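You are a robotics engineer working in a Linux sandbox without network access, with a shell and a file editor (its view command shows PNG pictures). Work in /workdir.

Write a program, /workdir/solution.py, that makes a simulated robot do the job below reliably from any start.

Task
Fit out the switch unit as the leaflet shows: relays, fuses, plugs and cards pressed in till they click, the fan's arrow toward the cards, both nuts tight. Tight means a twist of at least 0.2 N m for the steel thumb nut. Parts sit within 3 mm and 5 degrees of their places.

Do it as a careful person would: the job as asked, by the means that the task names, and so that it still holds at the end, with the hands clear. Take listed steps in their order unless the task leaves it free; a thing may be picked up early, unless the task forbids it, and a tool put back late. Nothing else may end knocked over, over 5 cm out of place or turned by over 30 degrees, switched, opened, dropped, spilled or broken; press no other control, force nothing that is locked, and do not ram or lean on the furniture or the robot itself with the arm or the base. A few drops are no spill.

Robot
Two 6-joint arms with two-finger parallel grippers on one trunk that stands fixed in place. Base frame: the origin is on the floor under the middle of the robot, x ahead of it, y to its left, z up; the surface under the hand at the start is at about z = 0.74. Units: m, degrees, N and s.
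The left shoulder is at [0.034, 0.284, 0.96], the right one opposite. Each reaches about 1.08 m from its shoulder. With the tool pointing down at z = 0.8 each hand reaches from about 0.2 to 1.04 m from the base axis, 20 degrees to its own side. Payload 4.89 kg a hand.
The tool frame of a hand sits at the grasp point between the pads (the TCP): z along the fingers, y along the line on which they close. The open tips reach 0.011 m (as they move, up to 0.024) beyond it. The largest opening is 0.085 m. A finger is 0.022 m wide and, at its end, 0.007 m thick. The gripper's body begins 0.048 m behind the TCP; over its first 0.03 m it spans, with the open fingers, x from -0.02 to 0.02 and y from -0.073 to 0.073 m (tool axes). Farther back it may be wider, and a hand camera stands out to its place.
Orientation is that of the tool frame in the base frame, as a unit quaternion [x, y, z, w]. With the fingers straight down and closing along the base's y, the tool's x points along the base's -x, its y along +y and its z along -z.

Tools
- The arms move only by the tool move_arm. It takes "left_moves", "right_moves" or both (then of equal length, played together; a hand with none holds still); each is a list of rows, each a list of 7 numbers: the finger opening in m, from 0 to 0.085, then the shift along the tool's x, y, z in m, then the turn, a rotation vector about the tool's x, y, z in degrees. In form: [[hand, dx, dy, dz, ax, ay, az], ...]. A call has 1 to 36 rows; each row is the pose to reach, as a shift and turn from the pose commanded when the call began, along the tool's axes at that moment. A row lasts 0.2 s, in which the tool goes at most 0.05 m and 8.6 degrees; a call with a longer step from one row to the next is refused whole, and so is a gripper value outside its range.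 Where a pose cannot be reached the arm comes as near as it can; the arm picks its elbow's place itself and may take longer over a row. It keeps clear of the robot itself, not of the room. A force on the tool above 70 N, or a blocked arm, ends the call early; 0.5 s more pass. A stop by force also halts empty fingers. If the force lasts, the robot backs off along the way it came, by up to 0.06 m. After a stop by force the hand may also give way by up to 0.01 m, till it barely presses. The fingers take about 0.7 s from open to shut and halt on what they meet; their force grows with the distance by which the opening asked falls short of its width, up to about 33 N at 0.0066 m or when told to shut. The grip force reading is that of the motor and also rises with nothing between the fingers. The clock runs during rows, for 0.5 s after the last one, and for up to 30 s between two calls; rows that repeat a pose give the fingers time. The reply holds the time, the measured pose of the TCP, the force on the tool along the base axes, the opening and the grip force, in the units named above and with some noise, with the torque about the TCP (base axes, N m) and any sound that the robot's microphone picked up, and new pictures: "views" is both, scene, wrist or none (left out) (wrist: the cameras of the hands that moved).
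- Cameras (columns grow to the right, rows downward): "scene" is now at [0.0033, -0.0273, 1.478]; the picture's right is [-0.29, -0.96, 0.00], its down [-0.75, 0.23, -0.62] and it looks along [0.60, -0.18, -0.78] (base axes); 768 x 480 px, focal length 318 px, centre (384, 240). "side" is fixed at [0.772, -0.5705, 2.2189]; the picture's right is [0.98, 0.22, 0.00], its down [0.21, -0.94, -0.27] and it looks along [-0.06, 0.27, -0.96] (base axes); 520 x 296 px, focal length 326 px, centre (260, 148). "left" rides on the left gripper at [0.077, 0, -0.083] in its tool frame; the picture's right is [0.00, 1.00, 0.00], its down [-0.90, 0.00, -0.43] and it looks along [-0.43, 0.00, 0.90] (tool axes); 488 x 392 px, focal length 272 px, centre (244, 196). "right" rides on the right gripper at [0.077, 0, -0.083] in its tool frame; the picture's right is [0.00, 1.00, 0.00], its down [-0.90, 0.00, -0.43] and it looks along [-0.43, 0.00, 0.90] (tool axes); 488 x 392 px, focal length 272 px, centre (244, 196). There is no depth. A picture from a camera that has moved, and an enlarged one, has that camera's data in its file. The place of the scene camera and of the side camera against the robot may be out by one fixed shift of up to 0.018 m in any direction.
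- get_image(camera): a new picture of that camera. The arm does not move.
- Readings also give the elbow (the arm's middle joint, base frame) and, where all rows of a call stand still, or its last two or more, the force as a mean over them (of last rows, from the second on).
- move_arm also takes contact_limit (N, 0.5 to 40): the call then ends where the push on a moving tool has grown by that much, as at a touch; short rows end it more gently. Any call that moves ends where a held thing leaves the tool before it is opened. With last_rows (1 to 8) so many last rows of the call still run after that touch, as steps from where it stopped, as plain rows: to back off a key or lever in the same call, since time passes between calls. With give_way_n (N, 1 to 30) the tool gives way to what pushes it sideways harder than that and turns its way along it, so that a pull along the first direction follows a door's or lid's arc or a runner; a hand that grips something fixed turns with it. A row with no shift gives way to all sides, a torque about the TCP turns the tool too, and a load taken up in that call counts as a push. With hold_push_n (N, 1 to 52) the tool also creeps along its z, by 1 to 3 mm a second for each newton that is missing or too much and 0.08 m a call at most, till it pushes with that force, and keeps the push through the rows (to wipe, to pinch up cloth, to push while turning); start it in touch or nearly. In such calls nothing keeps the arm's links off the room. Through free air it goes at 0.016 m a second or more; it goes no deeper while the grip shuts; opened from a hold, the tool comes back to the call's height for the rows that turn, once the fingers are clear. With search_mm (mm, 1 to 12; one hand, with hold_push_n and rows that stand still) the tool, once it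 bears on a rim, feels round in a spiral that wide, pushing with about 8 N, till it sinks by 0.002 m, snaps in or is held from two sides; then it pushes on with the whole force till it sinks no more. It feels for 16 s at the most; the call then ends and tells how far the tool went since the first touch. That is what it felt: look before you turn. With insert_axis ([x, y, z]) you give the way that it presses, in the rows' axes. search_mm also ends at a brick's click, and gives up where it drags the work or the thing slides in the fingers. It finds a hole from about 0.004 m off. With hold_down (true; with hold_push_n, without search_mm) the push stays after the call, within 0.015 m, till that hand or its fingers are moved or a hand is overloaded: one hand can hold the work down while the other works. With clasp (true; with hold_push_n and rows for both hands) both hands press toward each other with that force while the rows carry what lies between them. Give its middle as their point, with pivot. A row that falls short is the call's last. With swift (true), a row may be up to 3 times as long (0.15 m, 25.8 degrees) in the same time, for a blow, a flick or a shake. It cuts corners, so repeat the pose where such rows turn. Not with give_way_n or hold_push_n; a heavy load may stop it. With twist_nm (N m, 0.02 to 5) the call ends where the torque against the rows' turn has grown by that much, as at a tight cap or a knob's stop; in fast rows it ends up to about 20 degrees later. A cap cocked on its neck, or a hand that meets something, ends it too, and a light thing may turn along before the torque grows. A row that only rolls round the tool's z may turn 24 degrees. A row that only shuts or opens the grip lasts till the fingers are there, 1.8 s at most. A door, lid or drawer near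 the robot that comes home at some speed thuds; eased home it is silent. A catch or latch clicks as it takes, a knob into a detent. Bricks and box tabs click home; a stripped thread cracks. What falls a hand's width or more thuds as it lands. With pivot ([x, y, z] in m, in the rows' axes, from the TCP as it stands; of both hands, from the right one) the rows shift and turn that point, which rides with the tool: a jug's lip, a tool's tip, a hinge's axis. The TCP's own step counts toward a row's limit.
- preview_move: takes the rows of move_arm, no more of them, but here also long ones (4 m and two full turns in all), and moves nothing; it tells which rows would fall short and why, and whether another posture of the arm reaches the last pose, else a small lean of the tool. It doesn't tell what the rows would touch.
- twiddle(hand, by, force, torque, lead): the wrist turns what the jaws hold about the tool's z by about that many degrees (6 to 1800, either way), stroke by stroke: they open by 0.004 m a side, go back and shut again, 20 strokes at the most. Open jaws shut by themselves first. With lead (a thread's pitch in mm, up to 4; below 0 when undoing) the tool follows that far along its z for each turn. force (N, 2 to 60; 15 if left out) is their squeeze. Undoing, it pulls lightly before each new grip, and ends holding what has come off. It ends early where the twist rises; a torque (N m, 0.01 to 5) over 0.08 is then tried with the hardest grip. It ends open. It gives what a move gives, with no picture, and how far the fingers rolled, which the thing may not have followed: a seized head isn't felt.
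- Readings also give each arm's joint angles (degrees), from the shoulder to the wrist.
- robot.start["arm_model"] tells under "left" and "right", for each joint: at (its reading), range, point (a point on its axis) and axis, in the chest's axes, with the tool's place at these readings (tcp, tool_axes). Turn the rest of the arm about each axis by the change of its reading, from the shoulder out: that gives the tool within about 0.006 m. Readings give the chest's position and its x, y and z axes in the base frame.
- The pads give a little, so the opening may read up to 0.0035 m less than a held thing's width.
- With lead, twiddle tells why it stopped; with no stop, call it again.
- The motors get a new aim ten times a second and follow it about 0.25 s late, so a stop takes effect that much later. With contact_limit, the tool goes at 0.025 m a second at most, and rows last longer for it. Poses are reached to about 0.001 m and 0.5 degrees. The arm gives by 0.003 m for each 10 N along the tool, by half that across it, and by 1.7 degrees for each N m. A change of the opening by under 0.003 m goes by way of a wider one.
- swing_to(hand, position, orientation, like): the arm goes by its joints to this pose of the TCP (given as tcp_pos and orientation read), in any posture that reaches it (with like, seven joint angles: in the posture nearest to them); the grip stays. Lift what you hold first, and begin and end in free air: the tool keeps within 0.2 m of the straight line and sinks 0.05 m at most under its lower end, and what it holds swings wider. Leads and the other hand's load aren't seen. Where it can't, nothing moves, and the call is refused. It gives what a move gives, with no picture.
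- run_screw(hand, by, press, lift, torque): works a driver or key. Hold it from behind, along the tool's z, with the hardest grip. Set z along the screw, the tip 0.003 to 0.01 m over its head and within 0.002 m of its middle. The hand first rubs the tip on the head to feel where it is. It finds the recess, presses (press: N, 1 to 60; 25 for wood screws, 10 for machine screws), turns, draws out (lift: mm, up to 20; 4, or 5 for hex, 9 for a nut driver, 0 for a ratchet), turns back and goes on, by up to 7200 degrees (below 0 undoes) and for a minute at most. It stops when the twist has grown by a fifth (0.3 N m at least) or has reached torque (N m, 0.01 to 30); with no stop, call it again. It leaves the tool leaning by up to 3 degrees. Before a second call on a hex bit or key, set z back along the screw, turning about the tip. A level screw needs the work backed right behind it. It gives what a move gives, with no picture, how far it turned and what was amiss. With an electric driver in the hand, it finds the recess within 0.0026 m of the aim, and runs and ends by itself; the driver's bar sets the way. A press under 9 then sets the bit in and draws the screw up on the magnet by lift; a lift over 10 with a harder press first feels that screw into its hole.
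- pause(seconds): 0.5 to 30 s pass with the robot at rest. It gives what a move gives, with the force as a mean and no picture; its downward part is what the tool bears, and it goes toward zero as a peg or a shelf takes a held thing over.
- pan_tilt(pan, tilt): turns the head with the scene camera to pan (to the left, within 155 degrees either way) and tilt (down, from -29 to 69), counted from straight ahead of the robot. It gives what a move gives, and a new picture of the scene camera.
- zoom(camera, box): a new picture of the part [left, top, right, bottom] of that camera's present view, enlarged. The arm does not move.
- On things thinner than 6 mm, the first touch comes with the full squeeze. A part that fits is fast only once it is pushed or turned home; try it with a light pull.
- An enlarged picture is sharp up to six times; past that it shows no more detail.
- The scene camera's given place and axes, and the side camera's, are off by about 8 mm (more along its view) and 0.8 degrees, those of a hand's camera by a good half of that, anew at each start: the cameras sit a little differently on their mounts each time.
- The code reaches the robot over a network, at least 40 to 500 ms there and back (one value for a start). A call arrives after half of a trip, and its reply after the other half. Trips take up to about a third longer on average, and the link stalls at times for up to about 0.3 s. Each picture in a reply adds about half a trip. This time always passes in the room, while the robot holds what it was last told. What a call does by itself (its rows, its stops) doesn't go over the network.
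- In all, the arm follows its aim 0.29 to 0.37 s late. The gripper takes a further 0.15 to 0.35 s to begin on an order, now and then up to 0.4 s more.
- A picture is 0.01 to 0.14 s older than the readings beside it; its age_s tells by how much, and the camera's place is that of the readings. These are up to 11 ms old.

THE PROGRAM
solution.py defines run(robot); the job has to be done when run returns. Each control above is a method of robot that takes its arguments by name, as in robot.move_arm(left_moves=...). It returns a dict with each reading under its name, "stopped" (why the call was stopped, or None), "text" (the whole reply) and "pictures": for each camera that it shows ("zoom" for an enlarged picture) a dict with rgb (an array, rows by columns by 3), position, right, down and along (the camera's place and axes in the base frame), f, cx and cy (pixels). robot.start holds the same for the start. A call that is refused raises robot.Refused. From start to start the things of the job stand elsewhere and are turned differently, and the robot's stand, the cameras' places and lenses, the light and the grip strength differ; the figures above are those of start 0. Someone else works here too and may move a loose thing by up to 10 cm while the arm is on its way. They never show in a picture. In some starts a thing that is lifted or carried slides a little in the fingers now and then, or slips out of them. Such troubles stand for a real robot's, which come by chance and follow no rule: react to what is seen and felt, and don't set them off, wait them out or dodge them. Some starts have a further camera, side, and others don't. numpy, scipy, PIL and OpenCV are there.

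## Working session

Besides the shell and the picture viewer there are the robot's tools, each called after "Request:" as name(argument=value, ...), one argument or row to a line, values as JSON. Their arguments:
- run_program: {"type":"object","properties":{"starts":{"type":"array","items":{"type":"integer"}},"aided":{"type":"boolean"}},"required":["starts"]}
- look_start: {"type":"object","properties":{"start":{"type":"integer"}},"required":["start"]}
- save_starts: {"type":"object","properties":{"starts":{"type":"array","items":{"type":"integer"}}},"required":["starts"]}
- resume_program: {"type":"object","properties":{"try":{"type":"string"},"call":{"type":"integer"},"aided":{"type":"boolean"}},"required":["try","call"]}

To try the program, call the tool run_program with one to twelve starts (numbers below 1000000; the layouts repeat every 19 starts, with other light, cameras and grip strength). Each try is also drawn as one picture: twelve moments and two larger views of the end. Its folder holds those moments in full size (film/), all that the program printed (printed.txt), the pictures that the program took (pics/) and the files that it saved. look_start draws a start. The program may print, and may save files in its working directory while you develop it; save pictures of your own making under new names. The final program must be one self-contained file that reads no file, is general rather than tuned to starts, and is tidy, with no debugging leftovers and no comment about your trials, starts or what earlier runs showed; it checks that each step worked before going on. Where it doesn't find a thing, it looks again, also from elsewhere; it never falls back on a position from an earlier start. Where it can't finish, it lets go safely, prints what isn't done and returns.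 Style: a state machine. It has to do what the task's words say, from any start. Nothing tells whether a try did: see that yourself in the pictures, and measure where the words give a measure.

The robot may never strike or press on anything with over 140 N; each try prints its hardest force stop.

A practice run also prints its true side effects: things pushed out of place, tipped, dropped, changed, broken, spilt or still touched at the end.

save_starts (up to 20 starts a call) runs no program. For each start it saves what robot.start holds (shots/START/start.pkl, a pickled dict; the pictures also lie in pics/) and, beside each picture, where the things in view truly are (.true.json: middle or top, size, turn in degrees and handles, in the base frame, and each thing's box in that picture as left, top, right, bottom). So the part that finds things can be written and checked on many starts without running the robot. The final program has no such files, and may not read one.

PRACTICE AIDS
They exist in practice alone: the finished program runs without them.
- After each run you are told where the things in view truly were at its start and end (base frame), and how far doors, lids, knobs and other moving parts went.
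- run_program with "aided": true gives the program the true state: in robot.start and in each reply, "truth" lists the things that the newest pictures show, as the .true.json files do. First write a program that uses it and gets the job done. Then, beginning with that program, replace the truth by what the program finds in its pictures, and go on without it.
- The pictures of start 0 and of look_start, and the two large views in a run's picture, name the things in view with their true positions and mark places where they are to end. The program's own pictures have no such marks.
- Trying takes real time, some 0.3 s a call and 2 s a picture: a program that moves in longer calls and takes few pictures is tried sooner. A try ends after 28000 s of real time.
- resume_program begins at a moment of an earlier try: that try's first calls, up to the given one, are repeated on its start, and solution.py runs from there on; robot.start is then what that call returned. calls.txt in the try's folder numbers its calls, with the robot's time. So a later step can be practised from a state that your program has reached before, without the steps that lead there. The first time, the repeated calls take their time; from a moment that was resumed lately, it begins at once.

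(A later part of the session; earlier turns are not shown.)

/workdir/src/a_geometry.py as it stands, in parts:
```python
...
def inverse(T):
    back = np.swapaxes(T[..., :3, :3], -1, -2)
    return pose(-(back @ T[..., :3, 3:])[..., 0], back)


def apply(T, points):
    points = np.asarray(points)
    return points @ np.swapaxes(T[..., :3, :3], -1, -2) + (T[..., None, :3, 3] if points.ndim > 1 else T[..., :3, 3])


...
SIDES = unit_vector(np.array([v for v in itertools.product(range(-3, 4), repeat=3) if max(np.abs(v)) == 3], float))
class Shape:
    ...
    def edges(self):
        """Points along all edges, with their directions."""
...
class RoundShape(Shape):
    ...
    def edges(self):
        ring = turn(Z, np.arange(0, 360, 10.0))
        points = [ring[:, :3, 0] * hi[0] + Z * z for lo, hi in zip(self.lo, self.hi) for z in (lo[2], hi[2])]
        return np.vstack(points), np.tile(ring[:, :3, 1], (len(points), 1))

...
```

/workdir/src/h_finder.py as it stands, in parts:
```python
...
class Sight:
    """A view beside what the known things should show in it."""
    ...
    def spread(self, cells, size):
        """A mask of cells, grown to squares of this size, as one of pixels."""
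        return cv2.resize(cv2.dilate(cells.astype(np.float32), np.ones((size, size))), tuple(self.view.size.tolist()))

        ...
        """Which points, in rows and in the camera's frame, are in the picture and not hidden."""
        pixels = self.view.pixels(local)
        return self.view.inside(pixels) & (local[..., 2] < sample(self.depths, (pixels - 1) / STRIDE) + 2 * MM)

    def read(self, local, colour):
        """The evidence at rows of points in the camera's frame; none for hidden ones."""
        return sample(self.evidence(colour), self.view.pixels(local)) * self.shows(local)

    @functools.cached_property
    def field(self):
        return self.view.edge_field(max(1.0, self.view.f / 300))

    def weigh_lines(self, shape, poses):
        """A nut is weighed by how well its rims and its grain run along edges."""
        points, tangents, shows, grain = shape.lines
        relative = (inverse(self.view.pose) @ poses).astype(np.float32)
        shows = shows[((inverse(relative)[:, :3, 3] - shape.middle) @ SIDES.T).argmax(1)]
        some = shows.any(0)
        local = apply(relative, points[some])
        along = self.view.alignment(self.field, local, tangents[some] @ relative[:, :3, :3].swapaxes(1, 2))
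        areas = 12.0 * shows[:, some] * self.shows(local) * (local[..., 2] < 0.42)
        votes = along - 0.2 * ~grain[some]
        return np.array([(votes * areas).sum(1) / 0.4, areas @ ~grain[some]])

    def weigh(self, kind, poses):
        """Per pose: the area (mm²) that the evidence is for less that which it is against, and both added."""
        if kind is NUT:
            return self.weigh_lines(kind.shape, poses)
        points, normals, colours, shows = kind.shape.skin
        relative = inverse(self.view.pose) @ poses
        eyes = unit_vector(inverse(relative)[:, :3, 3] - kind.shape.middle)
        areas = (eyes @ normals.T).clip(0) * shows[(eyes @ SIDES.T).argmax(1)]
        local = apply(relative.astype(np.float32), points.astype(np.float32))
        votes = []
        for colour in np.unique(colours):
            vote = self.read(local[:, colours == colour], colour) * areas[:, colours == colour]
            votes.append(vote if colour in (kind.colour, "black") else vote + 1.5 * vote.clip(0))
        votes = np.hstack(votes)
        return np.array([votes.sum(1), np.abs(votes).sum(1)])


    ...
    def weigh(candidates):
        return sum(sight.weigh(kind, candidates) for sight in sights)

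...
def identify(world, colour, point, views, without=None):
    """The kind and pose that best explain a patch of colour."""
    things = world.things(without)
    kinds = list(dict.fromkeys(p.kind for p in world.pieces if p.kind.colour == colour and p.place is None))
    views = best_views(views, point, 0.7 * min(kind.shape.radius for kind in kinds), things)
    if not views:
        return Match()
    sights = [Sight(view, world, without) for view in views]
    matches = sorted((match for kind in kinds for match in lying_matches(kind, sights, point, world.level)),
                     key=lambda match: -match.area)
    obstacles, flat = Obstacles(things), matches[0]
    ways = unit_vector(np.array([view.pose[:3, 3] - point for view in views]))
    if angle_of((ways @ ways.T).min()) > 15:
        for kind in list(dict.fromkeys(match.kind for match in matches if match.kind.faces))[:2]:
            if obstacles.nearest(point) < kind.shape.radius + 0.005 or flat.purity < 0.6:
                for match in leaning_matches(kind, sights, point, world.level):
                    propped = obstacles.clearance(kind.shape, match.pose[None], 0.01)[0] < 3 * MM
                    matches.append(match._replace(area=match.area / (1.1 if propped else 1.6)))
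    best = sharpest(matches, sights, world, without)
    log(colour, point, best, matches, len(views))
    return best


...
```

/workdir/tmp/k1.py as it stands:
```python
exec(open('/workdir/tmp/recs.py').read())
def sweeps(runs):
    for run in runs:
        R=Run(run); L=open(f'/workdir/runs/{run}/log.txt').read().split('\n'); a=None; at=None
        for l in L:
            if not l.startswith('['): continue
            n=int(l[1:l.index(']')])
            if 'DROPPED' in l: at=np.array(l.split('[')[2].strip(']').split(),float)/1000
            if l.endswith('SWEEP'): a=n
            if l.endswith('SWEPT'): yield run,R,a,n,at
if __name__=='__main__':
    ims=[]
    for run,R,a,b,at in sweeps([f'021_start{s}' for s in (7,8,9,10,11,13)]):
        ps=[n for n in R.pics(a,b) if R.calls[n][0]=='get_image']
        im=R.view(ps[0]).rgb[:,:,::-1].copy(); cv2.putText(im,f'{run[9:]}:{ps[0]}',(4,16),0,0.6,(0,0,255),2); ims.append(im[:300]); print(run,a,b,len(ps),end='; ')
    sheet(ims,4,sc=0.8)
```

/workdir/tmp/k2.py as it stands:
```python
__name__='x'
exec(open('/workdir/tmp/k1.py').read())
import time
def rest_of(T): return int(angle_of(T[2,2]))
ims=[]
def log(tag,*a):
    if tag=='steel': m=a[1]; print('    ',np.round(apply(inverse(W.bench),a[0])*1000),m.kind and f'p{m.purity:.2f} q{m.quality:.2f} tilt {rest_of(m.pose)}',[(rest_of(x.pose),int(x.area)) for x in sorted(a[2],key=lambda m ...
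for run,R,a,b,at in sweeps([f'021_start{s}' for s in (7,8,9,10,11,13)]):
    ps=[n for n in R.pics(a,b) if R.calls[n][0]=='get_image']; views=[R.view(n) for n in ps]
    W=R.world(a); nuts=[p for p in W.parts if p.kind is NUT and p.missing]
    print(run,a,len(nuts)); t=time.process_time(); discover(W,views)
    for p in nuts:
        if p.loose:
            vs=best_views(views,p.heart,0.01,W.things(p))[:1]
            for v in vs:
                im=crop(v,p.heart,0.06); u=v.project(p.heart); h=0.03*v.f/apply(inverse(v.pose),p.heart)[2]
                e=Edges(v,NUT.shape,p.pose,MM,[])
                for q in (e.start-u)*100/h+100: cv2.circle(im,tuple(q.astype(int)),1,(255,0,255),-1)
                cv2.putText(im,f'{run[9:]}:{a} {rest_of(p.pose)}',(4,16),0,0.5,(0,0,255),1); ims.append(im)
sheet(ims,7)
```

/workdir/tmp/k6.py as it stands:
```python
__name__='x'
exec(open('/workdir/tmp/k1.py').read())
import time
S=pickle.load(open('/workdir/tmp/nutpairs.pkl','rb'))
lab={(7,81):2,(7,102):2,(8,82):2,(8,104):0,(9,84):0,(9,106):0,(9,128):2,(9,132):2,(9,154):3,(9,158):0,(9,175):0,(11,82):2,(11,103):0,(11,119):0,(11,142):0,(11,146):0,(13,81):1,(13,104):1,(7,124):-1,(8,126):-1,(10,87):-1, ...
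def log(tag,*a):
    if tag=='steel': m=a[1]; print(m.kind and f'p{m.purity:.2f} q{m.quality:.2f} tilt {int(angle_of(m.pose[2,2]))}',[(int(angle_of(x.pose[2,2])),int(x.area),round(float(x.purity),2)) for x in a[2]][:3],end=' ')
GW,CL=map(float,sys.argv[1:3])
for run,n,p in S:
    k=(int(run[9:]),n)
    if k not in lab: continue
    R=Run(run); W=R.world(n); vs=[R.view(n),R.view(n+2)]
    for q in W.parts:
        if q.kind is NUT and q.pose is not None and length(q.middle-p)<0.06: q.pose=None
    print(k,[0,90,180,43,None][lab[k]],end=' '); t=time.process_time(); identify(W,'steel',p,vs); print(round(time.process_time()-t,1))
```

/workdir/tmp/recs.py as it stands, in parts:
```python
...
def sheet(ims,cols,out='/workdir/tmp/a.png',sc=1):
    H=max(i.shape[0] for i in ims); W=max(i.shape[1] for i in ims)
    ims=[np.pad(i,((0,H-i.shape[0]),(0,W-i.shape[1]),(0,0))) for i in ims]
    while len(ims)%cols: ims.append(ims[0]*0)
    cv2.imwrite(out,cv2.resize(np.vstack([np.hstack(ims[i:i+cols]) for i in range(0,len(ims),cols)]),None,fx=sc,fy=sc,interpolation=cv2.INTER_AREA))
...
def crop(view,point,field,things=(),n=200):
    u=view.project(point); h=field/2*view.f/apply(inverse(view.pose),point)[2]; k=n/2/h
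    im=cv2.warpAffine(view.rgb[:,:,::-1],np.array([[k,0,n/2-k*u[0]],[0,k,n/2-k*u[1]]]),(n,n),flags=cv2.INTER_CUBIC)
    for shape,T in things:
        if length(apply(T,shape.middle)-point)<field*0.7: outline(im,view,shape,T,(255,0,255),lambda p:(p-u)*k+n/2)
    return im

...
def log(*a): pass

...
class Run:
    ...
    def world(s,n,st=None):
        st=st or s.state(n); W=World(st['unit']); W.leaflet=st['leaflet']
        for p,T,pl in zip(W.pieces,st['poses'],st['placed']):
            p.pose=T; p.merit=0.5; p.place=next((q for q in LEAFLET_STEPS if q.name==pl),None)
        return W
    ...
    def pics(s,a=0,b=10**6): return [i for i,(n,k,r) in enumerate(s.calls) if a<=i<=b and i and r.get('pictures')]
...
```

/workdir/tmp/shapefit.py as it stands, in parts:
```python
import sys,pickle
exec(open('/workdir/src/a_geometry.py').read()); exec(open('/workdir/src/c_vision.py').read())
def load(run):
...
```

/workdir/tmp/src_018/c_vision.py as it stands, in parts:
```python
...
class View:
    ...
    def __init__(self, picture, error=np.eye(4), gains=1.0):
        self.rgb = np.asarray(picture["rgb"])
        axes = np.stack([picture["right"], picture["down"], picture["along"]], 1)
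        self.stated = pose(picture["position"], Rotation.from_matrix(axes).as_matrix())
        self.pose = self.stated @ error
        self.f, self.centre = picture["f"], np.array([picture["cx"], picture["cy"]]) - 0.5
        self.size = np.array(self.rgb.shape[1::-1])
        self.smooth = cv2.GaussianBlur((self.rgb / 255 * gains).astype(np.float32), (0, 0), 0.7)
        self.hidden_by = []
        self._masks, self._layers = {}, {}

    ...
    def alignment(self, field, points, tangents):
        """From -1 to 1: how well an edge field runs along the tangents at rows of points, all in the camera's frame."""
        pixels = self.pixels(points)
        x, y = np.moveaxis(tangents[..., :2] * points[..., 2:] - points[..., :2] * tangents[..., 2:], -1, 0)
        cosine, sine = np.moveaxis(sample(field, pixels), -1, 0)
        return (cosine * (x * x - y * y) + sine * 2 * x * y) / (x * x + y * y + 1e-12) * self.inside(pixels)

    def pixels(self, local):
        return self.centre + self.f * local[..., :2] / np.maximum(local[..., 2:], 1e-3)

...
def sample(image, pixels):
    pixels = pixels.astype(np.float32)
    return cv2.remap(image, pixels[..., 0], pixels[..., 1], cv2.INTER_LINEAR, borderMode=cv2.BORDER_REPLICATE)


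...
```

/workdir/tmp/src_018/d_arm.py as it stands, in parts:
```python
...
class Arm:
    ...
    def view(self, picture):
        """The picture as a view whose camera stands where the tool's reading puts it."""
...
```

View /workdir/tmp/a.png

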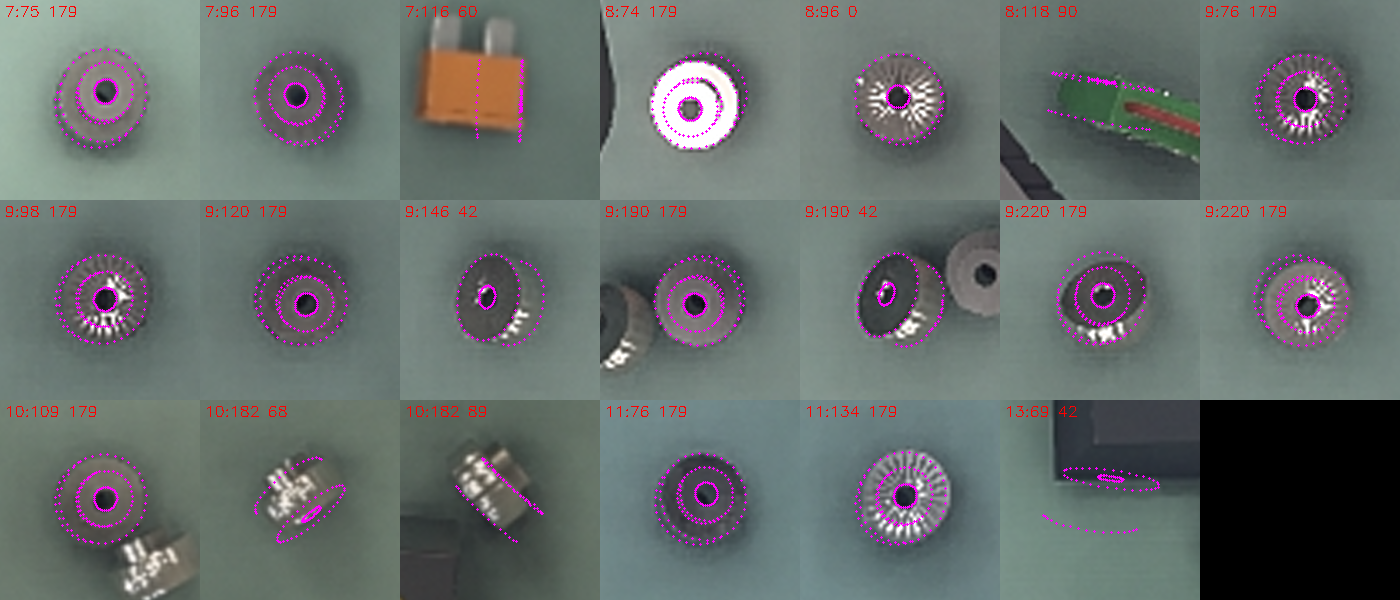

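```bash
cd /workdir; export OMP_NUM_THREADS=1 OPENBLAS_NUM_THREADS=1; python3 - <<'E'
p='src/h_finder.py'; s=open(p).read()
a=s.index('    def weigh_lines'); b=s.index('    def weigh(self')
s=s[:a]+'''    def weigh_lines(self, shape, poses):
        """A nut is weighed by how well its rims and, in an enlarged view, its grain run along unexplained edges."""
        points, tangents, shows, grain = shape.lines
        relative = (inverse(self.view.pose) @ poses).astype(np.float32)
        shows = shows[((inverse(relative)[:, :3, 3] - shape.middle) @ SIDES.T).argmax(1)]
        some = shows.any(0) & (~grain | (self.view.f > 600))
        local = apply(relative, points[some])
        along = self.view.alignment(self.field, local, tangents[some] @ relative[:, :3, :3].swapaxes(1, 2))
        votes = along * (1 - sample(self.outlines, self.view.pixels(local))) - 0.2 * ~grain[some]
        areas = 12.0 * shows[:, some] * self.shows(local) * (local[..., 2] < 0.42)
        return np.array([(votes * areas).sum(1) / 0.4, areas @ ~grain[some]])

'''+s[b:]
s=s.replace('''    def weigh_lines''','''    @functools.cached_property
    def outlines(self):
        """Per pixel: 1 where the known things have an edge."""
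        steps = cv2.morphologyEx(self.depths, cv2.MORPH_GRADIENT, np.ones((2, 2))) > 0.01
        return self.spread(steps, 3)

    def weigh_lines''')
open(p,'w').write(s)
E
python3 tmp/k2.py 2>&1 | cut -c1-130 | grep -v "None \[" | head -70; sed -i 's/^GW,CL=.*//' tmp/k6.py;  python3 tmp/k6.py | cut -c1-100
```

```text
021_start7 75 1
     [   1. -357.   21.] p0.92 q0.65 tilt 179 [(179, 1406), (0, 1016), (42, 677), (89, 218)]
021_start7 96 1
     [ -65. -338.   21.] p0.59 q0.66 tilt 179 [(180, 887), (0, 613), (42, 611), (89, 203)]
021_start7 116 1
     [ -45. -320.   18.] p0.17 q0.46 tilt 42 [(42, 270), (180, 219), (166, 204), (37, 179)]
021_start8 74 1
     [ 179. -303.   21.] p0.85 q0.65 tilt 179 [(180, 1223), (0, 920), (42, 691), (89, 388)]
021_start8 96 1
     [ -16. -399.   19.] p0.77 q0.64 tilt 0 [(0, 1149), (180, 800), (42, 724), (89, 324)]
021_start8 118 1
     [  -6. -371.   20.] p0.14 q0.60 tilt 90 [(89, 298), (42, 219), (22, 167), (150, 152)]
     [-211. -283.   17.] p0.08 q0.57 tilt 42 [(42, 72), (0, -88), (89, -134), (180, -140)]
021_start9 76 1
     [  56. -205.   21.] p0.85 q0.69 tilt 0 [(0, 1080), (42, 928), (180, 895), (89, 202)]
021_start9 98 1
     [  57. -205.   20.] p0.79 q0.70 tilt 0 [(0, 990), (42, 845), (179, 774), (89, 99)]
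021_start9 120 1
     [  79. -172.   21.] p0.57 q0.66 tilt 179 [(179, 885), (0, 684), (42, 507), (89, 83)]
021_start9 146 1
     [  23. -294.   19.] p0.60 q0.65 tilt 42 [(42, 964), (44, 621), (180, 584), (0, 569)]
021_start9 190 2
     [  15. -281.   20.] p0.81 q0.69 tilt 179 [(179, 1744), (0, 1384), (42, 1079), (89, 290)]
     [  25. -296.   20.] p0.53 q0.62 tilt 42 [(42, 862), (43, 768), (135, 681), (0, 507)]
021_start9 220 2
     [  22. -297.   20.] p0.67 q0.64 tilt 42 [(42, 1019), (179, 924), (0, 737), (89, 506)]
     [  47. -216.   21.] p0.79 q0.69 tilt 0 [(0, 863), (179, 735), (42, 649), (89, 409)]
021_start10 81 1
     [   2. -218.   22.] p0.23 q0.50 tilt 42 [(42, 267), (0, 233), (89, 195), (180, 68)]
     [-152. -156.   16.] p0.01 q0.44 tilt 42 [(42, 11), (89, -90), (0, -173), (179, -281)]
021_start10 109 2
     [  -2. -229.   20.] p0.59 q0.65 tilt 179 [(179, 1226), (0, 826), (42, 701), (15, 531)]
     [   2. -213.   21.] p0.12 q0.70 tilt 94 [(98, 205), (72, 81), (89, 24), (66, -5)]
     [-156. -158.   14.] p0.05 q0.44 tilt 34 [(31, 53), (24, 6), (42, -5), (49, -27)]
     [-228.  -68.   14.] p0.04 q0.43 tilt 42 [(42, 28), (89, -4), (0, -114), (179, -176)]
021_start10 182 2
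     [   3. -215.   20.] p0.30 q0.60 tilt 80 [(75, 343), (0, 314), (104, 281), (42, 270)]
     [  62. -182.   22.] p0.18 q0.52 tilt 89 [(89, 272), (42, 228), (0, 114), (179, -10)]
     [-155. -158.   13.] p0.00 q0.40 tilt 103 [(90, 3), (131, -5), (42, -52), (38, -76)]
021_start11 76 1
     [  45. -299.   20.] p0.63 q0.67 tilt 179 [(180, 943), (0, 813), (42, 723), (89, 144)]
021_start11 96 1
     [  72. -255.   21.] p0.50 q0.59 tilt 42 [(42, 560), (0, 520), (180, 443), (89, 359)]
021_start11 134 1
     [ -14. -339.   20.] p0.89 q0.64 tilt 0 [(0, 1234), (179, 1103), (42, 949), (89, 307)]
021_start13 69 1
     [  24. -241.   21.] p0.16 q0.71 tilt 90 [(89, 318), (64, 291), (42, 240), (133, 234)]
     [ 166. -288.   17.] p0.11 q0.23 tilt 89 [(89, 100), (42, -43), (0, -118), (179, -174)]
     [-260. -172.   15.] p0.11 q0.55 tilt 42 [(42, 101), (89, -14), (0, -64), (179, -148)]
     [-228.  -84.   12.] p0.16 q0.36 tilt 42 [(42, 121), (89, 9), (0, -122), (179, -166)]
(7, 81) 180 p1.03 q0.56 tilt 179 [(179, 1587, 1.03), (42, 371, 0.32), (89, 310, 0.23)] 0.9
(7, 102) 180 p0.94 q0.56 tilt 179 [(179, 1461, 0.94), (42, 405, 0.35), (89, 378, 0.28)] 0.9
(7, 124) None None [(89, -30, -0.05), (42, -96, -0.13), (179, -115, -0.17)] 1.2
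(8, 82) 180 p1.07 q0.55 tilt 179 [(179, 1639, 1.07), (42, 440, 0.38), (89, 310, 0.22)] 0.8
(8, 104) 0 p0.80 q0.41 tilt 0 [(0, 871, 0.8), (42, 443, 0.39), (180, 222, 0.14)] 0.8
(8, 126) None p0.23 q0.50 tilt 113 [(0, -30, -0.05), (42, -32, -0.05), (89, -58, -0.07)] 1.0
(9, 84) 0 p1.27 q0.57 tilt 0 [(0, 1382, 1.27), (42, 853, 0.74), (89, 269, 0.17)] 1.0
(9, 106) 0 p1.10 q0.57 tilt 0 [(0, 1198, 1.1), (42, 797, 0.69), (89, 186, 0.13)] 0.9
(9, 128) 180 p0.94 q0.56 tilt 179 [(179, 1451, 0.94), (42, 300, 0.26), (89, 269, 0.2)] 1.0
(9, 132) 180 p0.99 q0.60 tilt 179 [(180, 1522, 0.99), (42, 345, 0.3), (89, 252, 0.18)] 1.0
(9, 154) 43 p0.62 q0.49 tilt 42 [(42, 711, 0.62), (0, 565, 0.52), (89, 118, 0.09)] 0.9
(9, 158) 0 p0.96 q0.63 tilt 0 [(0, 1053, 0.96), (42, 634, 0.55), (89, 258, 0.19)] 0.9
(9, 175) 0 p1.15 q0.52 tilt 0 [(0, 1257, 1.15), (42, 832, 0.72), (89, 281, 0.2)] 0.9
(10, 87) None p0.01 q0.37 tilt 84 [(89, -41, -0.05), (42, -119, -0.16), (0, -199, -0.24)] 1.2
(10, 143) None p0.15 q0.31 tilt 42 [(42, 66, 0.15), (0, 21, 0.05), (89, 8, 0.02)] 1.2
(10, 164) None p0.20 q0.36 tilt 75 [(89, 98, 0.07), (42, -142, -0.12), (0, -199, -0.18)] 1.0
(11, 82) 180 p0.71 q0.55 tilt 179 [(179, 1086, 0.71), (42, 226, 0.2), (89, 146, 0.11)] 0.9
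(11, 103) 0 p1.02 q0.69 tilt 0 [(0, 1113, 1.02), (42, 754, 0.7), (179, 375, 0.24)] 0.9
(11, 119) 0 p1.18 q0.50 tilt 0 [(0, 1291, 1.18), (42, 784, 0.68), (89, 305, 0.22)] 0.9
(11, 142) 0 p0.80 q0.50 tilt 0 [(0, 871, 0.8), (42, 523, 0.45), (89, 227, 0.15)] 0.9
(11, 146) 0 p1.02 q0.44 tilt 0 [(0, 1113, 1.02), (42, 573, 0.5), (89, 376, 0.24)] 0.8
(13, 81) 90 p0.21 q0.43 tilt 89 [(89, 293, 0.21), (42, 34, 0.03), (179, 22, 0.01)] 1.1
(13, 104) 90 p0.65 q0.66 tilt 89 [(89, 970, 0.65), (42, 31, 0.03), (0, -24, -0.02)] 0.9
```

```bash
cd /workdir; export OMP_NUM_THREADS=1 OPENBLAS_NUM_THREADS=1; python3 - <<'E'
p='src/h_finder.py'; s=open(p).read()
s=s.replace("(~grain | (self.view.f > 600))","(~grain | self.view.enlarged)")
s=s.replace("""    sights = [Sight(view, world, without) for view in views]
    matches = sorted((match""","""    enlarged = [view for view in views if view.enlarged]
    views = enlarged if len(enlarged) > 1 else views
    sights = [Sight(view, world, without) for view in views]
    matches = sorted((match""")
open(p,'w').write(s)
p='src/c_vision.py'; s=open(p).read()
s=s.replace("""        self.size = np.array(self.rgb.shape[1::-1])
""","""        self.size, self.enlarged = np.array(self.rgb.shape[1::-1]), self.f > 450
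""")
open(p,'w').write(s)
E
grep -h "DROPPED" runs/020_*/log.txt runs/019_*/log.txt; cat > tmp/k7.py <<'E'
__name__='x'
exec(open('/workdir/tmp/k1.py').read())
ims=[];seen=set()
for run,R,a,b,at in sweeps([f'020_start{s}' for s in (2,3,4,6)]):
    if (run,tuple(at)) in seen: continue
    seen.add((run,tuple(at)))
    ps=[n for n in R.pics(a,b) if R.calls[n][0]=='get_image']
    for n in ps[:2]:
        im=R.view(n).rgb[:,:,::-1].copy(); cv2.putText(im,f'{run[9:]}:{n} ({a})',(4,16),0,0.6,(0,0,255),2); ims.append(im[:320])
sheet(ims,3)
E
python3 tmp/k7.py; grep -n "def picture" -A22 src/d_arm.py
```

```text
[67] DROPPED nut [-92.9 11.3 146.5]
[84] DROPPED nut [-159.8  71.8 157.7]
[66] DROPPED nut [-35.8 90.1 157.0]
[74] DROPPED nut [-91.6 27.7 147.6]
[91] DROPPED nut [-162.7  72.5 154.9]
[92] DROPPED nut [-114.0  5.9 147.4]
[127] DROPPED nut [-160.8  70.5 154.7]
191:    def picture(self, point=None, field=None):
192-        """The hand camera's whole view, or `field` metres of it around a point."""
193-        if point is None:
194-            return self.view(self.rig.call("get_image", camera=self.name)["pictures"][self.name])
195-        f, centre, size = self.lens
196-        local = apply(inverse(self.pose @ CAMERA_MOUNT @ self.camera_error), point)
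197-        depth = max(local[2], 0.03)
198-        half = size / 2 * np.clip(field * f / depth / size[1], 1 / 6, 0.99)
199-        middle = np.clip(centre + f * local[:2] / depth, half, size - half)
200-        box = [*(middle - half).tolist(), *(middle + half).tolist()]
201-        return self.view(self.rig.call("zoom", camera=self.name, box=box)["pictures"]["zoom"])
202-
203-
204-class Rig:
205-    """The robot, with its latest readings."""
206-
207-    def __init__(self, robot):
208-        self.robot, self.reading, self.clicks = robot, robot.start, 0
209-        self.left, self.right = self.arms = Arm(self, "left"), Arm(self, "right")
210-
211-    def call(self, control, **arguments):
212-        try:
213-            reply = getattr(self.robot, control)(**arguments)Traceback (most recent call last):
  File "/workdir/tmp/k7.py", line 10, in <module>
    sheet(ims,3)
    ~~~~~^^^^^^^
  File "<string>", line 30, in sheet
ValueError: max() iterable argument is empty
```

View /workdir/tmp/a.png

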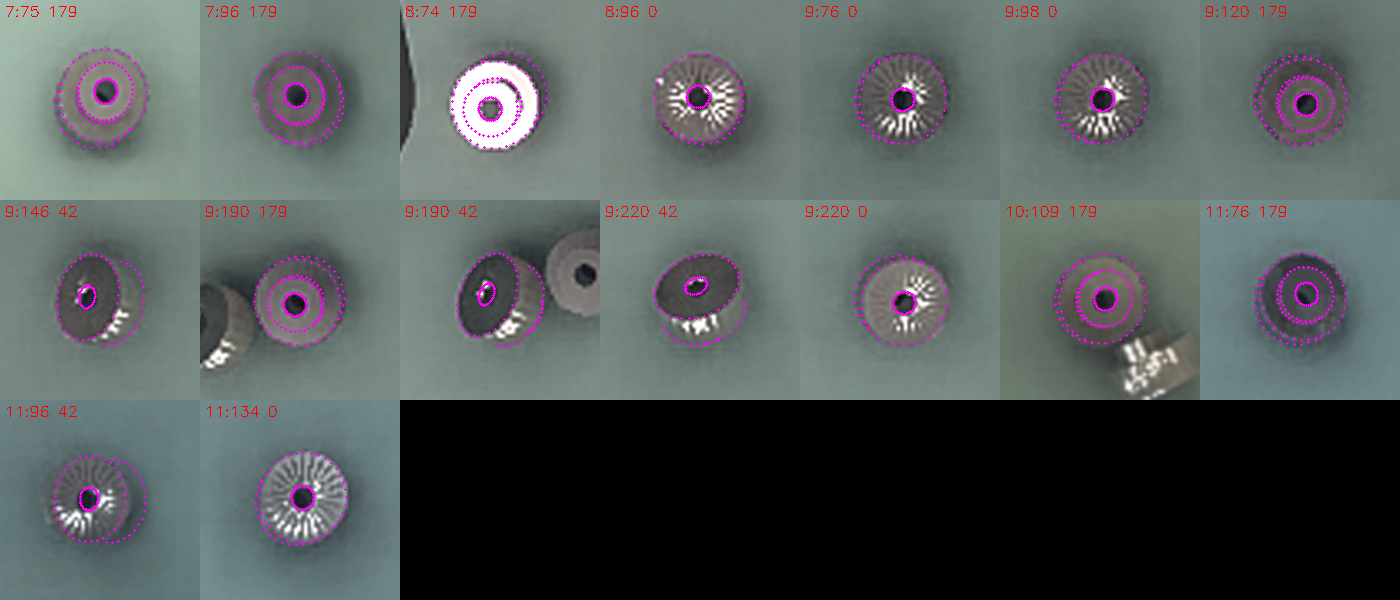

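```bash
cd /workdir; export OMP_NUM_THREADS=1 OPENBLAS_NUM_THREADS=1; cat > tmp/k7.py <<'E'
__name__='x'
exec(open('/workdir/tmp/k1.py').read())
ims=[]
for run in [f'020_start{s}' for s in (2,3,4,6)]:
    R=Run(run)
    for l in open(f'runs/{run}/log.txt'):
        if 'DROPPED' in l:
            a=int(l[1:l.index(']')])
            for n in [n for n in R.pics(a) if R.calls[n][0]=='get_image'][:2]:
                v=R.view(n); W=R.world(n); im=crop(v,apply(W.unit,(-0.06,0.02,0)),0.33,n=370); cv2.putText(im,f'{run[9:]}:{n} ({a})',(4,16),0,0.6,(0,0,255),2); ims.append(im)
sheet(ims,4)
E
python3 tmp/k7.py
```

```text
(no output)
```

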